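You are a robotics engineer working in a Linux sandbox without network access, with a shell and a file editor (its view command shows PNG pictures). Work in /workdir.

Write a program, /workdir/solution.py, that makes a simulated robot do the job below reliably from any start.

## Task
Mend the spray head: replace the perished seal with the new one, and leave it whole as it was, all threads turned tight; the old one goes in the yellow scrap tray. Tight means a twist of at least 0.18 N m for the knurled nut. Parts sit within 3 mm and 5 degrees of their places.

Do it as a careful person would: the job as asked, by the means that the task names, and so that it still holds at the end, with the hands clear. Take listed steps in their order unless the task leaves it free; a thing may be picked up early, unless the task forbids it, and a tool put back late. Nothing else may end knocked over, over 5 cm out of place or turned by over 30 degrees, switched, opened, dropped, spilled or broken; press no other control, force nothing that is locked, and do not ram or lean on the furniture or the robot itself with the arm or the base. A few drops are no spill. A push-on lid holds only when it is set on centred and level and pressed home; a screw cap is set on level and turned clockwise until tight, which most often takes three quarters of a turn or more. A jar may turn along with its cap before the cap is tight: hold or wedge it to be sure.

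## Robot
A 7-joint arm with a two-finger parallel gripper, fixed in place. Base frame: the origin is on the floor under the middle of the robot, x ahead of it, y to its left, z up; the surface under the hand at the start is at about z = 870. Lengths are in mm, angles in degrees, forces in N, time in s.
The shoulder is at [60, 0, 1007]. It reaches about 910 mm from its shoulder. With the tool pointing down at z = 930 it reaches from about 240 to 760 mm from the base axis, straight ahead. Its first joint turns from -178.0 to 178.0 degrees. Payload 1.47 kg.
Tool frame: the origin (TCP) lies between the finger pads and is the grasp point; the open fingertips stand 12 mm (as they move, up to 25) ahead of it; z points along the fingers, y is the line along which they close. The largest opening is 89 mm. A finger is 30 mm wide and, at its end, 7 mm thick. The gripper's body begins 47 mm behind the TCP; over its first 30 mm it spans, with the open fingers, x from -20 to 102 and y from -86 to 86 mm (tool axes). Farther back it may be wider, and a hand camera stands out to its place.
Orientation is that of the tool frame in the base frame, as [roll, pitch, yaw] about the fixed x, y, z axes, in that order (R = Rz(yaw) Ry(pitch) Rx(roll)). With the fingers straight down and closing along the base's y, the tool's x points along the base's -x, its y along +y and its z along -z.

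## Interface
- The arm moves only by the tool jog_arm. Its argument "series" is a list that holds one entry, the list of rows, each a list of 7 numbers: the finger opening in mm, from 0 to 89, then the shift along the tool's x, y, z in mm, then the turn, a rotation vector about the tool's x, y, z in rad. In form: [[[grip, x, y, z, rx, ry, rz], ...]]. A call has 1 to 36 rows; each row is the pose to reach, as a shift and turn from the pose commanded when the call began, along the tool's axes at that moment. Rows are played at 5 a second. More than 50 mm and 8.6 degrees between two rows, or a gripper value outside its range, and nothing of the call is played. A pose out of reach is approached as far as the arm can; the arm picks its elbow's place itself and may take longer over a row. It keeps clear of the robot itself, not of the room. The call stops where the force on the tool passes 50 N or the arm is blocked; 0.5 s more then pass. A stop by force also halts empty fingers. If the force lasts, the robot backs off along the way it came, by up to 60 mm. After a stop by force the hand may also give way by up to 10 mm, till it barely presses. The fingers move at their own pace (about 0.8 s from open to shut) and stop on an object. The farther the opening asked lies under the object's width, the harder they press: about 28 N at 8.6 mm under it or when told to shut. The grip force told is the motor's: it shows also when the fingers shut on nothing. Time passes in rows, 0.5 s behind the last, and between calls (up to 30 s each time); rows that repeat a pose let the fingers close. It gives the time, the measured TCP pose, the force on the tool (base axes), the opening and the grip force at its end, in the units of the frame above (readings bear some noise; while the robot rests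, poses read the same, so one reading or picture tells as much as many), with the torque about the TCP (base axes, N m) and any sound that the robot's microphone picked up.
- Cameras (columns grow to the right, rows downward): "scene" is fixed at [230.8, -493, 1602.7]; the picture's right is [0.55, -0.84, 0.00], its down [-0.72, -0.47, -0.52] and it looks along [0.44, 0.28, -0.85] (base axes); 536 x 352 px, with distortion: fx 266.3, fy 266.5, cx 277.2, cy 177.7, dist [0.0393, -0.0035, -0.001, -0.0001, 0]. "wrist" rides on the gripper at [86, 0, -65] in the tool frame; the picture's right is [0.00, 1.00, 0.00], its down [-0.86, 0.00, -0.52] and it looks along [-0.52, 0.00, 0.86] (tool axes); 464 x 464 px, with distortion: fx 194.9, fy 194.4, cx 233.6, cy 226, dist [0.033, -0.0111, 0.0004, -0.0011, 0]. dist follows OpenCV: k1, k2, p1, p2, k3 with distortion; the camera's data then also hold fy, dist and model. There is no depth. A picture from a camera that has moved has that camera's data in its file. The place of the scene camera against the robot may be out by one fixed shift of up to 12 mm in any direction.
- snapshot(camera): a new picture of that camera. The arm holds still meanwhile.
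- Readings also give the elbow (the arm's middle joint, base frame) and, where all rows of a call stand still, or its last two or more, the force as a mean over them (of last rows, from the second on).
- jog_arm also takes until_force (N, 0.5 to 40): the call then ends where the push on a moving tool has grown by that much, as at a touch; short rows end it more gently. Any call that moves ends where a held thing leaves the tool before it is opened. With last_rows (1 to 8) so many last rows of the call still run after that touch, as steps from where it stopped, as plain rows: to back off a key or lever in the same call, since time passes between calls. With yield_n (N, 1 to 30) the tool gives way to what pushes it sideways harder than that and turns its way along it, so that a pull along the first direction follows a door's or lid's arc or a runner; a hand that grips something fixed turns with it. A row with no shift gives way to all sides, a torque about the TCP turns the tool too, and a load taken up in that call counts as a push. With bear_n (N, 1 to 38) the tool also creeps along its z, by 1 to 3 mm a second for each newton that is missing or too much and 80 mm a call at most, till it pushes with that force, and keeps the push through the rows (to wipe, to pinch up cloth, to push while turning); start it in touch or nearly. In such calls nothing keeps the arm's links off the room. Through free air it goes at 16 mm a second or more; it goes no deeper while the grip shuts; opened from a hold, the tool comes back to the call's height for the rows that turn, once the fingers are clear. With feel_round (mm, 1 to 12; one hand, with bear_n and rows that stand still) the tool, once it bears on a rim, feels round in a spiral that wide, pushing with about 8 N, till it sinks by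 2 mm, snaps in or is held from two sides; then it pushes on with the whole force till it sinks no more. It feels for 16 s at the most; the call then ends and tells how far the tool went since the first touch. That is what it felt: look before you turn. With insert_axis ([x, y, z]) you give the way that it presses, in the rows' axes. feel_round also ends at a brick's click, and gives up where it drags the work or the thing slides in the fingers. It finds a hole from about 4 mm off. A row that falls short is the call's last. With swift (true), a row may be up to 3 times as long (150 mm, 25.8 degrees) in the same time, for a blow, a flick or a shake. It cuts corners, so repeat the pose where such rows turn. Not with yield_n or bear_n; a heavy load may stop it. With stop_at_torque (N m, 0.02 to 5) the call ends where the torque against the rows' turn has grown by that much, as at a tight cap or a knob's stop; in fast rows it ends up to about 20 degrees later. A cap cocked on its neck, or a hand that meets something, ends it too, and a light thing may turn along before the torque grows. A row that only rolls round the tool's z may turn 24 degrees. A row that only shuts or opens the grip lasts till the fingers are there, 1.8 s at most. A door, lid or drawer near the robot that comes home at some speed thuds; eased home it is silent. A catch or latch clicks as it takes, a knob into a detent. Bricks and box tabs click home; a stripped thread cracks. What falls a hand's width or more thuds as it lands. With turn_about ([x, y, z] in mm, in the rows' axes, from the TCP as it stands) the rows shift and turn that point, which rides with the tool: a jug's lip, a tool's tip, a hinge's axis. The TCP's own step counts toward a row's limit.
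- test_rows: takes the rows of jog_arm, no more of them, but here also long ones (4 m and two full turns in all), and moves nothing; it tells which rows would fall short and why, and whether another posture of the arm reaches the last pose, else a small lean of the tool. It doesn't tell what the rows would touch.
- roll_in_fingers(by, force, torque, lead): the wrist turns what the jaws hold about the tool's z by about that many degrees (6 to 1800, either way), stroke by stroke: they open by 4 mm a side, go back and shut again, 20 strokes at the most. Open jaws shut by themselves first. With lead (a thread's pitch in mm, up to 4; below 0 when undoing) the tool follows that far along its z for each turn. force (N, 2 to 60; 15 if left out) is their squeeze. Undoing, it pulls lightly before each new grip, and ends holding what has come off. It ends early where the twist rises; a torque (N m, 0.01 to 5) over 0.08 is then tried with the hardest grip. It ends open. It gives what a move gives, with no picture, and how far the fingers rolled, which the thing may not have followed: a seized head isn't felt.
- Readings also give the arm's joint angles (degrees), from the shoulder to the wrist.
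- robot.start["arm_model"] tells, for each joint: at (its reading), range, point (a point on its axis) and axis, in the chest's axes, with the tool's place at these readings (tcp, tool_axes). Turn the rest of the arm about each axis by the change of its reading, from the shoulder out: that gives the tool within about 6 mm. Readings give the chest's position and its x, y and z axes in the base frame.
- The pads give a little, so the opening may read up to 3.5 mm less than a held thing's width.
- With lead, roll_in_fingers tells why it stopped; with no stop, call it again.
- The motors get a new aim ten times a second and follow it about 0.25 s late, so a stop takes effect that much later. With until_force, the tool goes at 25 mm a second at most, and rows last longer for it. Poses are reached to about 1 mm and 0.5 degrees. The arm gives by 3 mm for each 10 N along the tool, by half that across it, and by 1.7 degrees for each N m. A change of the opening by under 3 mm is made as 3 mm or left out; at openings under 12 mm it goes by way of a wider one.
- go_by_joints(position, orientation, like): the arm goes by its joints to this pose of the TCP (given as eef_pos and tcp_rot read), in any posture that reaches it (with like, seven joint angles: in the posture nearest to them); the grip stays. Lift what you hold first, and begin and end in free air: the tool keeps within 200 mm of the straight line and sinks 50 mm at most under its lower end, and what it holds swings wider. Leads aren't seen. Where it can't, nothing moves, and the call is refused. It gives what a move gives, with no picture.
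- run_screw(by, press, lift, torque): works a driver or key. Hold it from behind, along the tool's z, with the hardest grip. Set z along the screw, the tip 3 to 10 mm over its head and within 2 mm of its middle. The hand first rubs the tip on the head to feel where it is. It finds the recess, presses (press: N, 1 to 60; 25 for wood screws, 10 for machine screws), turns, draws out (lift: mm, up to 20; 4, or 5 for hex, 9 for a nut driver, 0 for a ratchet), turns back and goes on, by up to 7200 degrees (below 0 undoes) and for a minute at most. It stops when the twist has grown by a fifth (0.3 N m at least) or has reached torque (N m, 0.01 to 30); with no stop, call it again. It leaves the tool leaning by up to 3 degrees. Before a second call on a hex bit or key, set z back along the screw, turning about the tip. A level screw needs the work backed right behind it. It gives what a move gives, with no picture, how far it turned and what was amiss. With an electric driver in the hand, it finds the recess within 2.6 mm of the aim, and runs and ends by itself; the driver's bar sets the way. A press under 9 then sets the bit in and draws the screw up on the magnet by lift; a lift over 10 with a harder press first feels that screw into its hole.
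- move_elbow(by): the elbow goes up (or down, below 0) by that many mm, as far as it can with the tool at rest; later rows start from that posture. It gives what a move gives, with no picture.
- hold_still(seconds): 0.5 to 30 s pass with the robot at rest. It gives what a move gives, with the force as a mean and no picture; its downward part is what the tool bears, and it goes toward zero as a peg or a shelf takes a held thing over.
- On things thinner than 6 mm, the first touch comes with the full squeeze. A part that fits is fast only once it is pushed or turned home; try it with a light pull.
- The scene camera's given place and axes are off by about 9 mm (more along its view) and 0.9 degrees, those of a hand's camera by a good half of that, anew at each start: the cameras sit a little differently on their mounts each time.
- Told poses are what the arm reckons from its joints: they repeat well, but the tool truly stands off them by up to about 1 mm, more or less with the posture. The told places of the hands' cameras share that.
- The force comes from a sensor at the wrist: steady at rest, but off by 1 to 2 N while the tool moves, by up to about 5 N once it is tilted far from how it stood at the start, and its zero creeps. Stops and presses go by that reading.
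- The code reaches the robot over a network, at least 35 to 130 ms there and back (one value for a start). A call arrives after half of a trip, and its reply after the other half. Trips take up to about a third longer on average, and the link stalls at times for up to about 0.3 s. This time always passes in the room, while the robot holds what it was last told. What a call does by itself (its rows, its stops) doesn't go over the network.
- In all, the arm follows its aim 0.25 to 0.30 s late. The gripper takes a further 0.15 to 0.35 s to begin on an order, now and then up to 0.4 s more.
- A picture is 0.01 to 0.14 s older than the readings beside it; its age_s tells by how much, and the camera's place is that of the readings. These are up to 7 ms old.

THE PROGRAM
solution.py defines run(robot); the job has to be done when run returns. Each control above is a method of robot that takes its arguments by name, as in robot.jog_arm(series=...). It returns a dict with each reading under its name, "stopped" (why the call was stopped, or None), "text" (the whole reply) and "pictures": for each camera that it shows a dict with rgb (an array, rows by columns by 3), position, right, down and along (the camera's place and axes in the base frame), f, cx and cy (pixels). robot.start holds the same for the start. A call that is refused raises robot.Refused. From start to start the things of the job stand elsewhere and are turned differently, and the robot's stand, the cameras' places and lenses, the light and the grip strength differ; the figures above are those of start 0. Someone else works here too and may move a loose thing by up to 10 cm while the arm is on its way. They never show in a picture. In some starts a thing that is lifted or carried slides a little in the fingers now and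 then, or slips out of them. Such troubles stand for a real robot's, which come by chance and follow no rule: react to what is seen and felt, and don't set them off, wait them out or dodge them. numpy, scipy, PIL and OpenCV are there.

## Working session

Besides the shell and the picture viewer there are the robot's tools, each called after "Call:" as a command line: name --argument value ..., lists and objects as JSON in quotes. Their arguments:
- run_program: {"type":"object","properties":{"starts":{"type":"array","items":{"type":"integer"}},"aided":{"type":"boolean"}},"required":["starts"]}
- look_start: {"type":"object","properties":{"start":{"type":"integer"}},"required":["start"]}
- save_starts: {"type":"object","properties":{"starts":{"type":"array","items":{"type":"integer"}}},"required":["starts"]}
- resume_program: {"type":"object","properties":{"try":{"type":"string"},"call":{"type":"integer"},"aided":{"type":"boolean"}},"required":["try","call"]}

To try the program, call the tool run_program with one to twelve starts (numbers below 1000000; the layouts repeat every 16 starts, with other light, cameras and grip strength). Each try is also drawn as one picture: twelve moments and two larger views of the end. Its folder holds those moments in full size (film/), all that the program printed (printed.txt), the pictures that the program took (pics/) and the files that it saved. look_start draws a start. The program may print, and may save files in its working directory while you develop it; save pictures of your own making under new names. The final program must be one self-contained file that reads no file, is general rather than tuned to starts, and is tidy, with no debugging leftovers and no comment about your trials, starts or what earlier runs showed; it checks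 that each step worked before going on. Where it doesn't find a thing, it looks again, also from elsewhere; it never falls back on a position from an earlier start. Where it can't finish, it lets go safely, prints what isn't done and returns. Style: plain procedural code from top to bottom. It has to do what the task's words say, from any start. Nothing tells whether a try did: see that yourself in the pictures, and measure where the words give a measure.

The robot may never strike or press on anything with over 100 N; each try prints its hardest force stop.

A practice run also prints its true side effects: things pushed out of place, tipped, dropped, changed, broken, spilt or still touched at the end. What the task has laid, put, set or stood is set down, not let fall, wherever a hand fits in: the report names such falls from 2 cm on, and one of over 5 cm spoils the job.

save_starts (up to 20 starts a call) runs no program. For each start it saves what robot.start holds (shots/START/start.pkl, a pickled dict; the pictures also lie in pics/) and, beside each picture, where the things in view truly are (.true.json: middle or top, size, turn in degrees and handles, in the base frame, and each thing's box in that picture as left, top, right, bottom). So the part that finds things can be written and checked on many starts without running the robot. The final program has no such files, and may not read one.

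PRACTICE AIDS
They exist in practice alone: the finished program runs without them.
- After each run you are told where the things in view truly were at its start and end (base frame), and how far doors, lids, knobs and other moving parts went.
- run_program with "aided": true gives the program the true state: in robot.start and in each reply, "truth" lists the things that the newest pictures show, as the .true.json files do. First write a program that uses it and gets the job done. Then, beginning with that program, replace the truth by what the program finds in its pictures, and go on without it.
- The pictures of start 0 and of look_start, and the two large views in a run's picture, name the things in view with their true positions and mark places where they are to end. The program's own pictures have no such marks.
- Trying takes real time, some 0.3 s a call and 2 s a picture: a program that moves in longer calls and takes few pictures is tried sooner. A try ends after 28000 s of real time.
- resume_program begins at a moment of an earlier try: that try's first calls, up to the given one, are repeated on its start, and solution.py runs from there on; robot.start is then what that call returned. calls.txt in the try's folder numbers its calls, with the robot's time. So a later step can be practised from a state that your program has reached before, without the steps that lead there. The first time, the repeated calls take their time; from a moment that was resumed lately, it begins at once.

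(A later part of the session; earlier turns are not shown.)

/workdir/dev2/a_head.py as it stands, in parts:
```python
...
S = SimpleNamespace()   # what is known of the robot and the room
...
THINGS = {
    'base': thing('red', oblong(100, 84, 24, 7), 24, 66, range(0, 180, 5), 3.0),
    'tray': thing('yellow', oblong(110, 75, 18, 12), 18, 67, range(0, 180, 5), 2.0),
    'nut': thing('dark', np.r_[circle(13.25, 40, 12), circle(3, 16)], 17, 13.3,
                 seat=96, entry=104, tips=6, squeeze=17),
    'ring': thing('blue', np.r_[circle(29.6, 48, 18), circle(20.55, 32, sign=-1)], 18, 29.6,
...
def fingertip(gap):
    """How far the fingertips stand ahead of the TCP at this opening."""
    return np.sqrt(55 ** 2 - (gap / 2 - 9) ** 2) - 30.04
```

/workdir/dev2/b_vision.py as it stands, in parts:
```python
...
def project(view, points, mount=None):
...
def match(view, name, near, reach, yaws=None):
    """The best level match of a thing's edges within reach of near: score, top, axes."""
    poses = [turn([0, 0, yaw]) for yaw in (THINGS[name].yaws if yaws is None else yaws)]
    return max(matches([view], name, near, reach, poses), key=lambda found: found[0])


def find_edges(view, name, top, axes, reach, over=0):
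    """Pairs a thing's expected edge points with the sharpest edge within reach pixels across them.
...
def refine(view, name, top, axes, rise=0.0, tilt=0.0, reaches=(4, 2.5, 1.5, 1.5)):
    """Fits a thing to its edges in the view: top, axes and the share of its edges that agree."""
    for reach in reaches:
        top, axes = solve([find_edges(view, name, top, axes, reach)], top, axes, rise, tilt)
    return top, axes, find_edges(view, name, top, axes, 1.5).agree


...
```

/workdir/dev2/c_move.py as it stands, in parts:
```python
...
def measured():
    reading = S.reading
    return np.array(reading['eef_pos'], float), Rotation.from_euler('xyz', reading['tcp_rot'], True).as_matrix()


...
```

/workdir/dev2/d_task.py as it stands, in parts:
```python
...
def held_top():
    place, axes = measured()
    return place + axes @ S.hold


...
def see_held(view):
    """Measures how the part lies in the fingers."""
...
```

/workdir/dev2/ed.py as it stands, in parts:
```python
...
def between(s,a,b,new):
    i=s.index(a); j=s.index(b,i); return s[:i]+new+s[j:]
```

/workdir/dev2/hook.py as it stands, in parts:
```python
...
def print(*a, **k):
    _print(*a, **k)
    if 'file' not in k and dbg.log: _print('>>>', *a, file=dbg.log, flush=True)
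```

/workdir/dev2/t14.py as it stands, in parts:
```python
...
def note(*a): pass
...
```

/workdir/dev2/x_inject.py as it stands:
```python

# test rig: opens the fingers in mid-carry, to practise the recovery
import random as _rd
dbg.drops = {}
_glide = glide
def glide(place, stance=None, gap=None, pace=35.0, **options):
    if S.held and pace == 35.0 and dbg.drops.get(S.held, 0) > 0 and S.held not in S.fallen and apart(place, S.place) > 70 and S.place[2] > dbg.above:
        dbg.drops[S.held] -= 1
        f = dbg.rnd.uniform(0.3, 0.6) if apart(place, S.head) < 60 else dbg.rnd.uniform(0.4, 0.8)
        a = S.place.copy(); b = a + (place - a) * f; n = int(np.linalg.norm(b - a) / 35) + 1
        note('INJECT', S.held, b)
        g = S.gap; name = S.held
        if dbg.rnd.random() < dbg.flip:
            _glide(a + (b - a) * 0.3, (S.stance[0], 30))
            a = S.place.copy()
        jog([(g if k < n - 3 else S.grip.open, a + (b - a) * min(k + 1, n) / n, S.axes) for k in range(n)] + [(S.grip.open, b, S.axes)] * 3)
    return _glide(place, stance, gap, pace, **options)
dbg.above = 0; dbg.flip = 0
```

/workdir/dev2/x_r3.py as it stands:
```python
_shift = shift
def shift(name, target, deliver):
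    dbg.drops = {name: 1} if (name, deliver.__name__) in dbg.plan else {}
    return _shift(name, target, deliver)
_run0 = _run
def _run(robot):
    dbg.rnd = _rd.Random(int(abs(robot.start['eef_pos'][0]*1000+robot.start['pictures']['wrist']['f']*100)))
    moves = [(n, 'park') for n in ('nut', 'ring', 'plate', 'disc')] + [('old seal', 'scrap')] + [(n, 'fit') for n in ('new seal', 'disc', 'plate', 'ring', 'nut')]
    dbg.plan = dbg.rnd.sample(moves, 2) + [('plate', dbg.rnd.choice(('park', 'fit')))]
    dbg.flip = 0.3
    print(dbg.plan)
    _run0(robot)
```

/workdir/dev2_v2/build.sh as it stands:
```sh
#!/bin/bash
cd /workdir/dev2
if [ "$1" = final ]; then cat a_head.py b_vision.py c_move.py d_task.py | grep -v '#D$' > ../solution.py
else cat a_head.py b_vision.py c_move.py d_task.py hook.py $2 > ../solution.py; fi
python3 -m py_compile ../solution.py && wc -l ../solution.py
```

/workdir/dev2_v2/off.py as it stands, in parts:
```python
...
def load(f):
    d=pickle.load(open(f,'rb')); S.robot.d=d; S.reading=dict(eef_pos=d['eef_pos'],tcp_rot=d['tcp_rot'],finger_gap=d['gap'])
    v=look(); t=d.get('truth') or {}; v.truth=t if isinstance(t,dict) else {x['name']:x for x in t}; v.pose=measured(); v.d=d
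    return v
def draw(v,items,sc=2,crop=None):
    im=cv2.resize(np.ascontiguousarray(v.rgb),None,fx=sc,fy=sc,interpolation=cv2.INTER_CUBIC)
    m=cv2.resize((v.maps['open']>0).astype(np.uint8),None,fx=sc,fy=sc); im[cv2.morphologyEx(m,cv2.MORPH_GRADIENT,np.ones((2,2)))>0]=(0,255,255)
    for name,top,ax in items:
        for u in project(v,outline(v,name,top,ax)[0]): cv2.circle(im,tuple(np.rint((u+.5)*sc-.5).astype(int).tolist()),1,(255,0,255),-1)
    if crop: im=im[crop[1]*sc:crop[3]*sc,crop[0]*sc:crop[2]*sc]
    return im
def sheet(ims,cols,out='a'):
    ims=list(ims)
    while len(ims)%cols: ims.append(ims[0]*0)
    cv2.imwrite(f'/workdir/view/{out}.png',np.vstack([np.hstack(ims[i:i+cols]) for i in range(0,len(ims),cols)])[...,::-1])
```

```bash
cd /workdir/runs/; for r in 030_start302 030_start304; do n=$(grep -n 'plate fit' $r/log.txt | head -1 | cut -d: -f1); m=$(grep -n 'ring fit' $r/log.txt | head -1 | cut -d: -f1); echo $r; sed -n "$n,${m}p" $r/log.txt | grep -v '^travel' | /workdir/dev2/lg 120 | awk '/^  #/ {c++; if (c%1==0 && !/u4|u3/) print; next} {print}' ; done
```

```text
030_start302
===== plate fit after call 198
stance [495.0, 0.0] room 22.36
  #199 363.6 1 g60  [624.1, 3.6, 1021.7] F [0.3, 0.1, 0.2] T -0.01 g 60.0 0.1  
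  #200 365.6 7 g60  [502.3, 198.5, 1022.7] F [0.0, 0.1, 0.0] T 0.0 g 60.0 0.1  
  #201 366.9 3 g60  [523.5, 177.1, 930.6] F [0.6, 0.4, -0.3] T -0.01 g 60.0 0.1  
#202 pic 28
part plate 0.75 0.95 [0.05 0.12 0.  ]
  #204 371.6 1 g40  [523.5, 177.7, 899.2] F [0.0, 0.2, 0.4] T -0.01 g 48.4 28.0  
  #205 373.9 8 g40 u5 [522.9, 177.0, 930.4] F [0.1, 0.1, -0.3] T -0.01 g 48.4 27.9  
  #206 375.9 6 g40  [607.6, 42.8, 1008.4] F [0.1, 0.4, -0.5] T -0.01 g 48.4 27.8  
  #207 377.0 2 g40  [645.3, -15.9, 1009.3] F [0.0, 0.5, -0.4] T -0.01 g 48.4 27.6  
#208 pic 29
      TRUE spray plate (645.0, -17.0, 990.0, -125.0, 0)
head 0.72 0.79 [-0.44 -0.08 32.  ] 0.03
held plate 0.75 0.98 [-0.3  -0.13 -0.  ] free 0.98 [-0.53 -0.12  0.2 ] [-0.14  0.19]
dab plate [0. 0. 0.] [-0.28  0.09 -4.4 ] [0.16 0.06 0.  ]
fitted off plate 6.8
fitted off plate 6.8
fitted off plate 6.7
fitted off plate 6.8
  #215 387.9 3 g40  [643.9, -15.3, 1009.3] F [0.2, 0.4, -0.3] T -0.01 g 48.0 27.6  
>>> the plate does not go on; trying again
  #216 389.9 2 g40  [606.6, 43.1, 1009.2] F [0.1, 0.2, -0.5] T 0.0 g 48.0 27.4  
  #217 391.7 6 g40  [521.4, 176.7, 931.9] F [-0.4, 0.2, -0.5] T 0.0 g 48.0 27.6  
  #219 395.6 1 g57  [521.8, 176.8, 906.4] F [0.2, 0.3, 0.2] T -0.01 g 56.4 0.0  
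  #220 397.6 3 g57  [521.7, 177.1, 938.3] F [0.2, 0.5, 0.1] T -0.01 g 56.8 0.0  
#221 pic 30
      TRUE spray plate (522.0, 176.0, 880.0, -124.0, 0)
part plate 0.78 0.95 [0.17 0.01 0.  ]
stance [495.0, 0.0] room 22.9
  #222 399.3 1 g60  [522.5, 176.4, 930.3] F [0.1, 0.6, 0.2] T 0.0 g 59.6 0.0  
#223 pic 31
part plate 0.79 0.95 [-0.08 -0.14  0.  ]
  #225 403.9 1 g40  [522.1, 176.7, 898.4] F [0.1, 0.5, 0.3] T -0.01 g 48.0 28.0  
  #226 406.1 8 g40 u5 [522.1, 176.6, 930.5] F [0.1, 0.4, -0.4] T -0.01 g 48.0 27.9  
  #227 408.1 6 g40  [606.7, 42.6, 1008.6] F [0.1, 0.8, -0.3] T -0.01 g 48.0 28.1  
  #228 409.1 2 g40  [643.8, -16.0, 1009.3] F [0.1, 0.5, -0.1] T -0.01 g 48.0 27.9  
#229 pic 32
      TRUE spray plate (643.0, -17.0, 990.0, -123.0, 0)
head 0.72 0.79 [-0.01  0.35 32.  ] -0.01
held plate 0.65 0.94 [ 0.71  0.21 -0.  ] free 0.98 [-0.23  0.2   0.88] [-0.21  0.07]
dab plate [0. 0. 0.] [-0.02  0.26 -4.2 ] [0.13 0.11 0.  ]
fitted off plate 0.1
  #234 418.2 1 g57  [644.5, -16.4, 968.4] F [0.0, 0.3, 0.4] T -0.01 g 57.6 0.2  
  #235 419.7 4 g57  [644.4, -15.6, 1008.5] F [-0.2, 0.5, 0.0] T -0.01 g 57.6 0.1  
#236 pic 33
      TRUE spray plate (644.0, -17.0, 950.0, -123.0, 0)
head 0.69 0.78 [ 0.75 -0.23 32.  ] 0.03
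part plate 0.51 0.89 [ 0.48 -0.57  0.  ]
===== ring fit after call 236
030_start304
===== plate fit after call 258
stance [495.0, 9.0] room 10.42
  #259 541.3 2 g60  [613.9, -126.8, 1006.8] F [-0.7, 0.7, -0.7] T 0.02 g 59.7 0.1  
  #260 543.0 5 g60  [493.4, -81.9, 932.2] F [-0.9, 0.8, -0.4] T 0.01 g 59.7 0.1  
#261 pic 28
part plate 0.73 0.96 [ 0.26 -0.42  0.  ]
  #263 546.9 1 g40  [493.9, -82.3, 899.9] F [-0.6, 0.5, -0.2] T 0.03 g 48.6 23.6  
  #264 549.1 8 g40 u5 [494.1, -82.4, 932.3] F [-0.8, 0.5, -1.3] T 0.02 g 48.6 23.6  
  #265 550.8 5 g40  [614.4, -127.0, 1010.5] F [-0.5, 0.4, -0.8] T 0.01 g 48.6 23.7  
  #266 551.9 2 g40  [679.8, -150.8, 1010.5] F [-0.7, 0.5, -0.7] T 0.02 g 48.6 24.1  
#267 pic 29
      TRUE spray plate (678.0, -149.0, 990.0, -139.0, 0)
head 0.72 0.82 [-0.68  0.29 32.  ] -0.0
held plate 0.7 0.95 [ 2.47 -0.37 -0.39] free 0.96 [ 1.14 -0.49  0.85] [-8.85  0.08]
dab plate [0. 0. 0.] [-0.57  0.5   0.5 ] [-0.03 -0.07  0.  ]
dab plate [ 0.25 -0.25  0.  ] [-0.15  0.34  1.6 ] [-0.23  0.41  0.  ]
dab plate [ 0.25 -0.5   0.  ] [-0.36  0.29  1.59] [0.13 0.29 0.  ]
dab plate [ 0.5 -0.5  0. ] [ 0.46 -0.35  2.4 ] [ 0.25 -0.46  0.  ]
dab plate [-0.5  -0.75  0.  ] [-0.25 -1.5   2.59] [ 0.24 -0.32  0.  ]
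dab plate [0.75 0.75 0.  ] [1.34 0.89 2.49] [-0.44  0.45  0.  ]
dab plate [-0.75 -0.5   0.  ] [-0.45  0.14  1.5 ] [0.15 0.2  0.  ]
dab plate [-0.75 -0.75  0.  ] [-1.17  0.4   0.5 ] [0.04 0.15 0.  ]
dab plate [-0.75 -0.75  0.  ] [-0.71 -0.08  1.28] [-0.38  0.09  0.  ]
dab plate [0.5 1.  0. ] [0.08 0.83 1.59] [-0.32  0.03  0.  ]
dab plate [ 1.25 -0.25  0.  ] [ 0.79 -1.18  2.48] [-0.3  -0.24  0.  ]
dab plate [1. 0. 0.] [0.39 0.32 2.02] [-0.37 -0.12  0.  ]
dab plate [-1.   -0.75  0.  ] [-1.11  0.32  1.28] [0.61 0.31 0.  ]
dab plate [-0.75 -0.75  0.  ] [-0.95 -0.2   1.49] [ 0.18 -0.17  0.  ]
dab plate [ 1.25 -0.25  0.  ] [ 1.74 -0.29  2.6 ] [-0.67 -0.51  0.  ]
dab plate [-0.5 -1.   0. ] [ 0.06 -1.35  2.6 ] [-0.06 -0.44  0.  ]
  #326 618.3 2 g40  [681.1, -153.5, 1010.4] F [-0.8, 0.4, -1.4] T 0.02 g 48.6 23.7  
>>> the plate does not go on; trying again
  #327 619.6 3 g40  [615.2, -128.9, 1009.0] F [-0.6, 0.1, -0.7] T 0.02 g 48.6 23.3  
  #328 621.3 5 g40  [495.2, -83.0, 931.7] F [-1.0, 0.4, -0.8] T 0.02 g 48.6 23.7  
  #331 626.9 1 g57  [496.2, -83.4, 899.6] F [-0.8, 0.2, -0.2] T 0.02 g 57.4 0.1  
  #332 628.2 3 g57  [495.9, -82.6, 931.9] F [-0.6, 0.3, -0.6] T 0.02 g 57.4 0.0  
#333 pic 30
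      TRUE spray plate (495.0, -82.0, 880.0, -140.0, 0)
part plate 0.74 0.95 [ 1.67 -1.27  0.  ]
stance [495.0, 9.0] room 11.11
  #334 629.9 1 g60  [496.0, -82.7, 931.7] F [-0.7, 0.2, -0.6] T 0.02 g 60.0 0.0  
#335 pic 31
part plate 0.79 0.95 [-0.01 -0.1   0.  ]
  #337 633.9 1 g40  [495.7, -83.5, 899.4] F [-0.9, 0.2, 0.3] T 0.02 g 48.6 22.6  
  #338 636.2 8 g40 u5 [495.9, -83.7, 931.4] F [-0.9, 0.3, -0.5] T 0.02 g 48.6 22.4  
  #339 638.0 5 g40  [612.8, -126.2, 1009.4] F [-0.7, 0.3, -1.0] T 0.01 g 48.6 22.6  
  #340 639.2 3 g40  [679.0, -151.0, 1009.7] F [-0.7, 0.2, -0.9] T 0.02 g 48.6 22.5  
#341 pic 32
      TRUE spray plate (678.0, -149.0, 990.0, -143.0, 0)
head 0.71 0.82 [ 0.68 -0.33 32.  ] -0.04
held plate 0.72 0.94 [ 1.26 -0.14 -0.2 ] free 0.95 [ 0.92 -0.18  0.12] [-9.05 -0.31]
dab plate [0. 0. 0.] [-0.23  0.45  0.79] [0.06 0.16 0.  ]
dab plate [ 0.25 -0.5   0.  ] [-0.33  0.25  1.69] [-0.13  0.05  0.  ]
dab plate [ 0.5 -0.5  0. ] [ 0.07 -0.45  1.99] [-0.22 -0.15  0.  ]
dab plate [0.75 0.25 0.  ] [0.57 0.25 2.09] [0.05 0.17 0.  ]
dab plate [-1.  -0.5  0. ] [-1.14 -0.07 -3.08] [-0.04  0.05  0.  ]
fitted off plate 0.42
  #358 662.9 1 g57  [679.4, -152.4, 969.7] F [-0.8, 0.4, -0.3] T 0.02 g 57.4 0.0  
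  #359 664.4 4 g57  [679.0, -152.1, 1009.6] F [-0.9, 0.4, -0.5] T 0.02 g 57.4 0.2  
#360 pic 33
      TRUE spray plate (678.0, -151.0, 950.0, -143.0, 0)
head 0.71 0.79 [-0.14 -0.49 32.  ] -0.05
part plate 0.5 0.85 [-0.41 -0.66  0.  ]
===== ring fit after call 360
```

```bash
cd /workdir/runs/030_start308; n=$(grep -n 'disc fit' log.txt | head -1 | cut -d: -f1); sed -n "$n,$((n+45))p" log.txt | /workdir/dev2/lg 150
```

```text
===== disc fit after call 211
stance [496.0, 0.0] room 26.8
travel 2 needed 8.67 has 9.37
  #212 364.7 2 g50  [573.9, -152.1, 1006.7] F [-0.5, 0.1, -0.1] T -0.02 g 50.1 0.0  
  #213 366.5 6 g50  [396.9, -166.4, 928.6] F [-0.6, 0.3, 0.2] T -0.01 g 50.1 0.1  
#214 pic 46
      TRUE swirl disc (393.0, -164.0, 874.0, -121.0, 0)
part disc 0.88 1.0 [-2.87  1.44  0.  ]
  #215 367.4 1 g50  [394.9, -164.9, 928.5] F [-0.3, -0.1, 0.1] T -0.01 g 50.1 0.0  
  #216 369.9 9 g50 u4 [394.8, -165.1, 896.5] F [-0.1, -0.5, 0.1] T 0.0 g 50.1 0.0  
  #217 371.3 1 g31  [394.6, -165.0, 896.7] F [0.1, -0.3, 0.2] T 0.0 g 30.8 0.1  
  #218 372.7 1 g50  [394.5, -165.0, 896.7] F [0.0, -0.1, 0.0] T 0.0 g 50.1 0.1  
  #219 373.9 3 g50  [394.2, -164.9, 929.1] F [-0.9, -0.3, -0.3] T -0.01 g 50.1 0.3  
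>>> the disc was not caught; trying again
travel 1 needed 9.3 has 35.58
  #220 375.4 4 g70  [366.7, -136.0, 1033.4] F [-0.1, -0.4, -0.4] T 0.0 g 70.0 0.1  
#221 pic 47
      TRUE swirl disc (329.0, -132.0, 874.0, -123.0, 0)
likely [(0.0, array([ 623., -167.,  983.])), (0.83, array([ 329., -131.,  879.])), (0.33, array([ 341., -147.,  887.])), (0.84, array([ 327., -129.,  
travel 1 needed 9.3 has 81.35
  #222 387.4 2 g70  [344.5, -83.4, 1032.2] F [-0.2, 0.2, -0.1] T -0.01 g 70.0 0.0  
#223 pic 48
travel 1 needed 9.3 has 49.96
  #224 388.9 3 g70  [280.7, -146.9, 1032.6] F [0.0, -0.2, -0.4] T -0.01 g 70.0 0.0  
#225 pic 49
inspect disc 1.0 [ 328.38 -131.36  879.64] 0.69
inspect upturned disc 0.83 [ 328.28 -131.27  879.56] 0.07
stance [496.0, 0.0] room 35.45
travel 1 needed 9.3 has 35.91
  #226 392.0 4 g50  [327.7, -131.7, 927.7] F [-0.6, 0.4, -0.1] T -0.02 g 50.1 0.0  
#227 pic 50
part disc 0.85 1.0 [ 0.71 -0.42  0.  ]
  #228 394.4 8 g50 u4 [329.2, -131.7, 896.5] F [-0.1, -0.1, 0.4] T 0.0 g 50.1 0.0  
  #229 396.4 1 g31  [329.2, -131.7, 896.6] F [-0.2, -0.3, 0.6] T 0.0 g 38.1 27.8  
  #230 398.6 8 g31 u5 [329.0, -131.7, 928.6] F [-0.7, 0.3, -0.2] T -0.02 g 38.1 27.1  
travel 2 needed 5.3 has 6.0
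  #231 401.0 8 g31  [572.5, -142.3, 1006.8] F [-0.4, -0.4, -0.4] T -0.01 g 38.1 26.5  
  #232 402.4 3 g31  [641.9, -145.8, 1006.7] F [-0.3, 0.0, -0.8] T -0.01 g 37.5 26.3  
#233 pic 51
      TRUE swirl disc (642.0, -147.0, 984.0, -118.0, 0)
head 0.69 0.83 [-0.2   0.34 32.  ] -0.03
held disc 0.87 0.94 [-0.32 -0.41 -0.  ] free 0.93 [ 0.12 -0.44 -0.46] [ 0.2  -0.02]
  #234 403.4 1 g31 u4 [643.0, -146.3, 1003.8] F [-0.1, -0.3, -0.2] T -0.01 g 37.5 26.8  
  #235 404.2 1 g31 u4 [642.1, -144.9, 1003.7] F [-0.4, -0.1, -0.3] T -0.01 g 37.5 26.3  
  #236 405.1 1 g31 u4 [642.1, -146.2, 1003.7] F [-0.7, -0.1, -0.6] T -0.02 g 37.5 26.2  
  #237 407.7 10 g31 u3 [643.1, -145.8, 996.8] F [-0.5, 0.0, -0.5] T -0.02 g 37.5 26.5  
```

```bash
cd /workdir/dev2; cat > t16.py <<'E'
import re,glob,numpy as np
np.set_printoptions(precision=2,suppress=True)
num=r'\[([^\]]*)\]'
def arr(s): return np.array([float(x) for x in s.split()])
rows=[]
for f in sorted(glob.glob('/workdir/runs/0[23]*/log.txt')):
    if int(f.split('/')[3][:3])<21: continue
    L=open(f).read().split('\n'); cur=None
    for l in L:
        if l.startswith('held '):
            a=re.findall(num,l); name=re.match(r'held (\D+?) [-\d]',l).group(1)
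            cur=dict(f=f.split('/')[3],name=name,c=arr(a[0]),fr=arr(a[1]),tilt=arr(a[2]),dabs=[]); rows.append(cur)
        elif l.startswith('dab ') and cur is not None:
            a=re.findall(num,l); cur['dabs'].append(arr(a[1]))
import collections
for name in ('new seal','disc','plate','ring','nut'):
    R=[r for r in rows if r['name']==name and r['dabs']]
    d=np.array([r['fr']-r['c'] for r in R])
    print(name,len(R),'dabs',collections.Counter(len(r['dabs']) for r in R).most_common(),'c mean',np.mean([r['c'] for r in R],0),'sd',np.std([r['c'] for r in R],0),'free mean',np.mean([r['fr'] for r in R],0),'sd',np.std([r['fr'] for r in R],0))
    for r in R:
        if len(r['dabs'])>1: print('   ',r['f'],'c',r['c'],'fr',r['fr'],'tilt',r['tilt'],len(r['dabs']),'first',r['dabs'][0],'last',r['dabs'][-1])
E
python3 t16.py
```

```text
new seal 31 dabs [(1, 29), (2, 2)] c mean [-0.29 -0.06  0.01] sd [0.67 0.63 0.08] free mean [-1.78 -0.05  1.99] sd [0.75 0.5  0.73]
    022_start164 c [ 0.74 -1.4   0.  ] fr [-1.19 -1.13  2.73] tilt [ 4.55 -0.32] 2 first [ 0.54 -0.01 -2.5 ] last [-0.56  0.09 -3.8 ]
    030_start300 c [-1.71 -0.16  0.  ] fr [-3.44 -0.23  2.05] tilt [ 5.37 -3.03] 2 first [ 1.02 -0.42 -2.3 ] last [ 0.45 -0.9  -3.5 ]
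disc 31 dabs [(1, 29), (7, 1), (6, 1)] c mean [-0.22 -0.14  0.  ] sd [0.59 0.64 0.01] free mean [-0.04 -0.14 -0.17] sd [0.52 0.65 0.64]
    021_start5 c [-1.21 -0.11  0.  ] fr [-0.06 -0.13 -1.14] tilt [-0.05 -0.32] 7 first [ 0.1  -0.06 -0.79] last [ 0.18 -1.29 -3.79]
    030_start307 c [-0.85  0.48 -0.  ] fr [-0.25  0.51 -0.61] tilt [0.13 0.38] 6 first [ 0.22 -0.23 -0.99] last [ 0.67 -0.57 -3.29]
plate 33 dabs [(1, 28), (2, 2), (10, 1), (16, 1), (5, 1)] c mean [-0.14 -0.22  0.07] sd [1.12 0.76 0.51] free mean [-0.42 -0.23  0.35] sd [2.59 0.76 2.23]
    025_start107 c [ 0.69 -1.04 -0.  ] fr [-0.31 -1.11  0.9 ] tilt [-0.04  0.11] 2 first [ 0.07 -0.04  1.2 ] last [-0.65  0.49 -4.19]
    029_start211 c [-4.53 -2.28  2.94] fr [-14.79  -2.24  12.54] tilt [-24.15   1.43] 2 first [-0.04  0.71 -1.93] last [ 0.46  0.31 -3.73]
    030_start301 c [ 1.35 -2.   -0.  ] fr [ 0.36 -1.92  0.83] tilt [-0.24  0.2 ] 10 first [-0.75  0.14  1.51] last [ 0.58  0.51 -3.9 ]
    030_start304 c [ 2.47 -0.37 -0.39] fr [ 1.14 -0.49  0.85] tilt [-8.85  0.08] 16 first [-0.57  0.5   0.5 ] last [ 0.06 -1.35  2.6 ]
    030_start304 c [ 1.26 -0.14 -0.2 ] fr [ 0.92 -0.18  0.12] tilt [-9.05 -0.31] 5 first [-0.23  0.45  0.79] last [-1.14 -0.07 -3.08]
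ring 30 dabs [(1, 28), (2, 1), (6, 1)] c mean [-0.22 -0.61 -0.02] sd [0.96 0.62 0.09] free mean [-0.04 -0.43 -0.22] sd [0.89 0.64 0.49]
    030_start306 c [-0.55 -1.    0.  ] fr [ 0.22 -0.48 -1.04] tilt [0.65 0.33] 2 first [-0.03  0.91 -1.32] last [-0.51  0.26 -4.52]
    030_start311 c [-2.09  0.61  0.12] fr [-1.6   0.93 -0.59] tilt [-2.47  0.26] 6 first [ 0.21  1.13 -0.49] last [ 0.96  0.19 -2.6 ]
nut 28 dabs [(1, 24), (2, 2), (7, 1), (16, 1)] c mean [-0.6  -0.13  0.01] sd [0.49 0.58 0.03] free mean [-1.11 -0.13  0.62] sd [0.84 0.59 0.68]
    021_start0 c [-0.82  0.28  0.18] fr [-0.68  0.22  0.26] tilt [-10.88  -0.4 ] 7 first [ 0.48 -0.58 -0.71] last [ 0.36 -1.52 -2.61]
    022_start130 c [-1.32  0.56  0.  ] fr [-1.8   0.53  0.57] tilt [ 0.88 -0.28] 2 first [ 0.21  0.43 -0.8 ] last [ 0.36 -0.3  -3.5 ]
    029_start211 c [-1.13 -1.04 -0.  ] fr [-1.26 -0.92  0.23] tilt [1.   0.94] 2 first [-0.01  0.08 -0.48] last [-0.01 -0.79 -4.1 ]
    030_start305 c [-0.9   0.28  0.  ] fr [-0.33  0.2  -0.35] tilt [ 1.59 -0.53] 16 first [ 0.47 -0.51 -0.8 ] last [ 0.35 -1.22 -4.1 ]
```

```bash
cd /workdir/dev2; cat off.py; cat ed.py; cd ../runs; for r in 030_start305 030_start303 030_start306; do grep -B4 'held nut' $r/log.txt | grep 'pic\|held'; done
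```

```text
import pickle,time,glob,sys
exec(open('/workdir/dev2/a_head.py').read()); exec(open('/workdir/dev2/b_vision.py').read())
np.set_printoptions(suppress=True,precision=2,linewidth=200)
dbg=SimpleNamespace()
def keep(p): pass
def measured(): return np.array(S.reading['eef_pos'],float),Rotation.from_euler('xyz',S.reading['tcp_rot'],degrees=True).as_matrix()
class FR:
    def snapshot(s,camera): return {'pictures':{'wrist':s.d}}
S.calibrated=True; S.robot=FR(); S.mount=np.zeros(6); S.table=870.
def load(f):
    d=pickle.load(open(f,'rb')); S.robot.d=d; S.reading=dict(eef_pos=d['eef_pos'],tcp_rot=d['tcp_rot'],finger_gap=d['gap'])
    v=look(); t=d.get('truth') or {}; v.truth=t if isinstance(t,dict) else {x['name']:x for x in t}; v.pose=measured(); v.d=d
    return v
def draw(v,items,sc=2,crop=None):
    im=cv2.resize(np.ascontiguousarray(v.rgb),None,fx=sc,fy=sc,interpolation=cv2.INTER_CUBIC)
    m=cv2.resize((v.maps['open']>0).astype(np.uint8),None,fx=sc,fy=sc); im[cv2.morphologyEx(m,cv2.MORPH_GRADIENT,np.ones((2,2)))>0]=(0,255,255)
    for name,top,ax in items:
        for u in project(v,outline(v,name,top,ax)[0]): cv2.circle(im,tuple(np.rint((u+.5)*sc-.5).astype(int).tolist()),1,(255,0,255),-1)
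    if crop: im=im[crop[1]*sc:crop[3]*sc,crop[0]*sc:crop[2]*sc]
    return im
def sheet(ims,cols,out='a'):
    ims=list(ims)
    while len(ims)%cols: ims.append(ims[0]*0)
    cv2.imwrite(f'/workdir/view/{out}.png',np.vstack([np.hstack(ims[i:i+cols]) for i in range(0,len(ims),cols)])[...,::-1])
def sub(s,old,new,n=1):
    assert s.count(old)>=1,old
    return s.replace(old,new) if n==0 else s.replace(old,new,n)
def between(s,a,b,new):
    i=s.index(a); j=s.index(b,i); return s[:i]+new+s[j:]
#220 pic 35
held nut 0.7 0.96 [-0.9   0.28  0.  ] free 0.98 [-0.33  0.2  -0.35] [ 1.59 -0.53]
#231 pic 41
held nut 0.7 0.96 [-1.28  0.16 -0.  ] free 0.96 [-1.55  0.23  0.43] [1.67 0.89]
#220 pic 37
held nut 0.67 0.91 [-0.96 -0.12  0.01] free 0.95 [-0.79 -0.13 -0.03] [0.6  0.03]
```

```bash
cd /workdir/dev2; cat > t17.py <<'E'
exec(open('off.py').read())
ims=[]
for r,n in (('030_start305',35),('030_start303',41),('030_start306',37)):
    v=load(f'/workdir/runs/{r}/x_{n}.pkl'); S.mount=v.d['mount']
    p,ax=v.pose; 
    import re
    near=np.array(v.truth['knurled nut']['centre'],float)+[0,0,8.5] if 'knurled nut' in v.truth else None
    print(r,near,p)
    near=p+[0,0,0]; near[2]=p[2]-fingertip(26.5)-6+17
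    sc,top,a=match(v,'nut',near,8); top,a,ag=refine(v,'nut',top,a,reaches=(2,1.5,1.5))
    e=find_edges(v,'nut',top,a,1.5)
    res=((project(v,top+e.points@a.T)-e.pixels)*e.across).sum(1)
    print(ax.T@(top-p),ag); print(np.round(res,1))
    c=project(v,top).astype(int)
    ims.append(draw(v,[('nut',top,a)],8,(c[0]-36,c[1]-34,c[0]+36,c[1]+46)))
sheet(ims,3)
E
python3 t17.py
```

```text
030_start305 [ 614.  -161.  1002.5] [ 615.2 -162.  1015.9]
[-0.69  0.22 13.8 ] 0.9534883720930233
[-1.1 -0.1  0.1  0.1  0.1 -0.2 -0.   0.1  0.   0.  -0.9 -0.1 -0.2  0.  -0.7  0.  -0.1  0.   0.  -0.2 -0.2 -0.3 -0.4 -0.2 -0.4 -0.4 -0.4 -0.2 -0.3 -0.7 -0.5 -0.5 -0.7 -0.6 -0.7 -0.6 -0.6 -0.5 -0.2
 -0.   0.   0.1 -0.2]
030_start303 [ 517.  -194.  1003.5] [ 516.6 -194.8 1017. ]
[-0.87  0.12 13.8 ] 0.9555555555555556
[ 0.4 -0.5  0.5  0.3  0.4  0.4  0.7  0.4  0.   0.1 -1.3  0.3  0.4  0.3  0.5  0.4 -0.1 -0.   0.  -0.1 -0.1  0.2 -0.   0.3  0.2  0.  -0.   0.4  0.2  0.  -0.3 -0.6 -0.9 -0.7 -0.5 -0.5 -0.5 -0.4 -0.
  0.1  0.2  0.1 -0.   0.1  0.2]
030_start306 [ 562.    16.  1003.5] [ 561.2   15.4 1016.1]
[-1.17 -0.01 13.8 ] 0.8837209302325582
[-0.2 -0.1 -0.  -0.1 -0.1  0.1 -0.4 -0.6  0.2  0.3 -0.5  0.1  0.  -0.1 -1.2 -0.1 -0.1  0.3  0.1  0.   0.1 -0.  -0.1 -0.2  0.2 -0.2 -0.1 -0.3 -0.1 -0.  -0.1 -0.4 -0.4 -0.8 -0.5 -0.7 -1.  -1.  -0.9
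 -0.5 -0.3 -0.4 -0.3]
```

View /workdir/view/a.png

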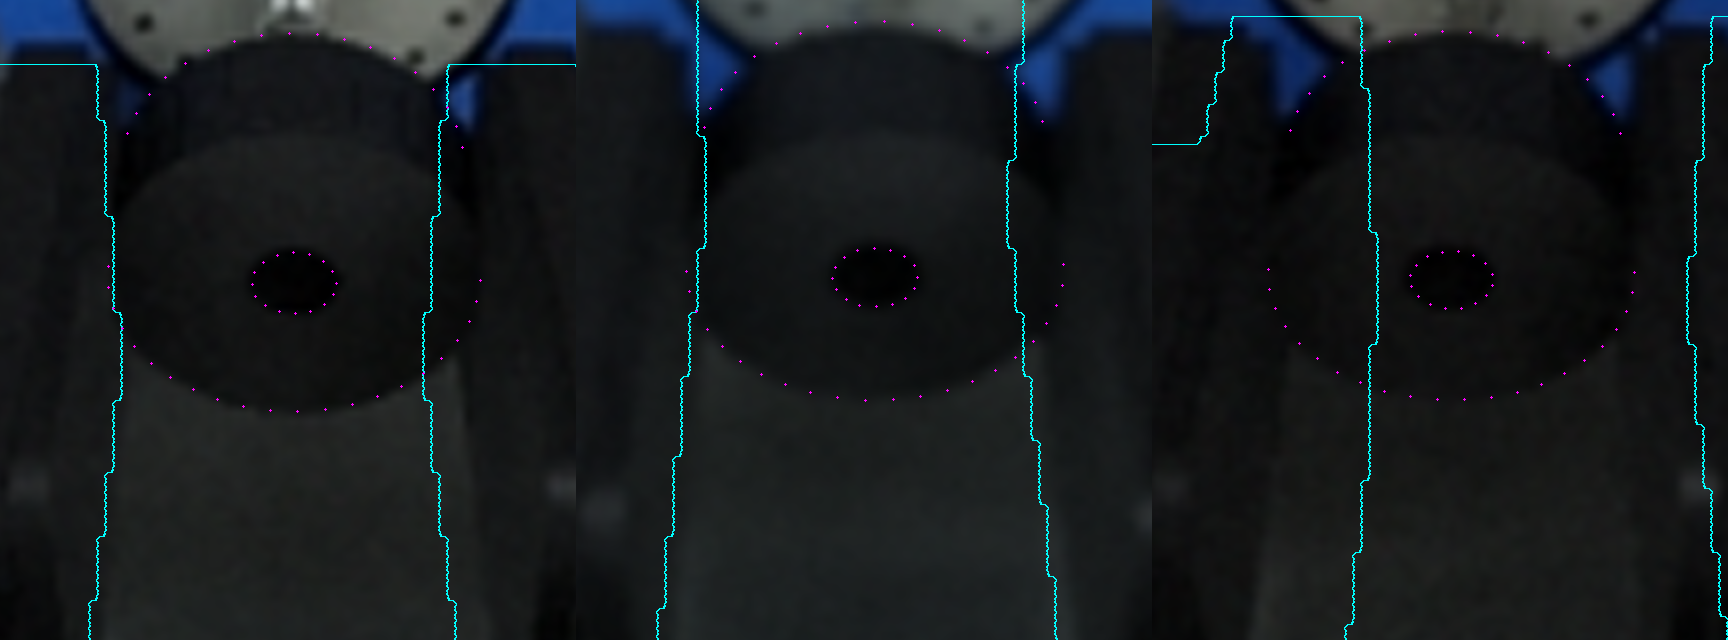

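```bash
cd /workdir/dev2; cp -r ../dev2 ../dev2_v3; cat > /tmp/e.py <<'E'
exec(open('ed.py').read())
s=open('d_task.py').read()
s=between(s,'def see_held','def lower_onto','''def see_held(view):
    """Measures how the part lies in the fingers; the wider parts show their height and lean as well."""
    name, near = S.held, held_top()
    wide = THINGS[name].radius > 18
    score, top, axes = match(view, name, near, 8)
    top, axes, agree = refine(view, name, top, axes, 3 * wide, 5 * wide, reaches=(2, 2, 1.5, 1.5))
    place, hand = measured()
    note('held', name, score, agree, hand.T @ (top - near), 'free', agree, hand.T @ (top - near), np.degrees(hand.T @ axes[:, 2])[:2])  #D
    if score > 0.3 and agree > 0.45:
        S.hold = hand.T @ (top - place)


''')
open('d_task.py','w').write(s)
E
python3 /tmp/e.py; grep -n 'see_held' d_task.py; ./build.sh dev "x_inject.py x_r3.py"
```

```text
478:def see_held(view):
628:    see_held(view)
1541 ../solution.py
```

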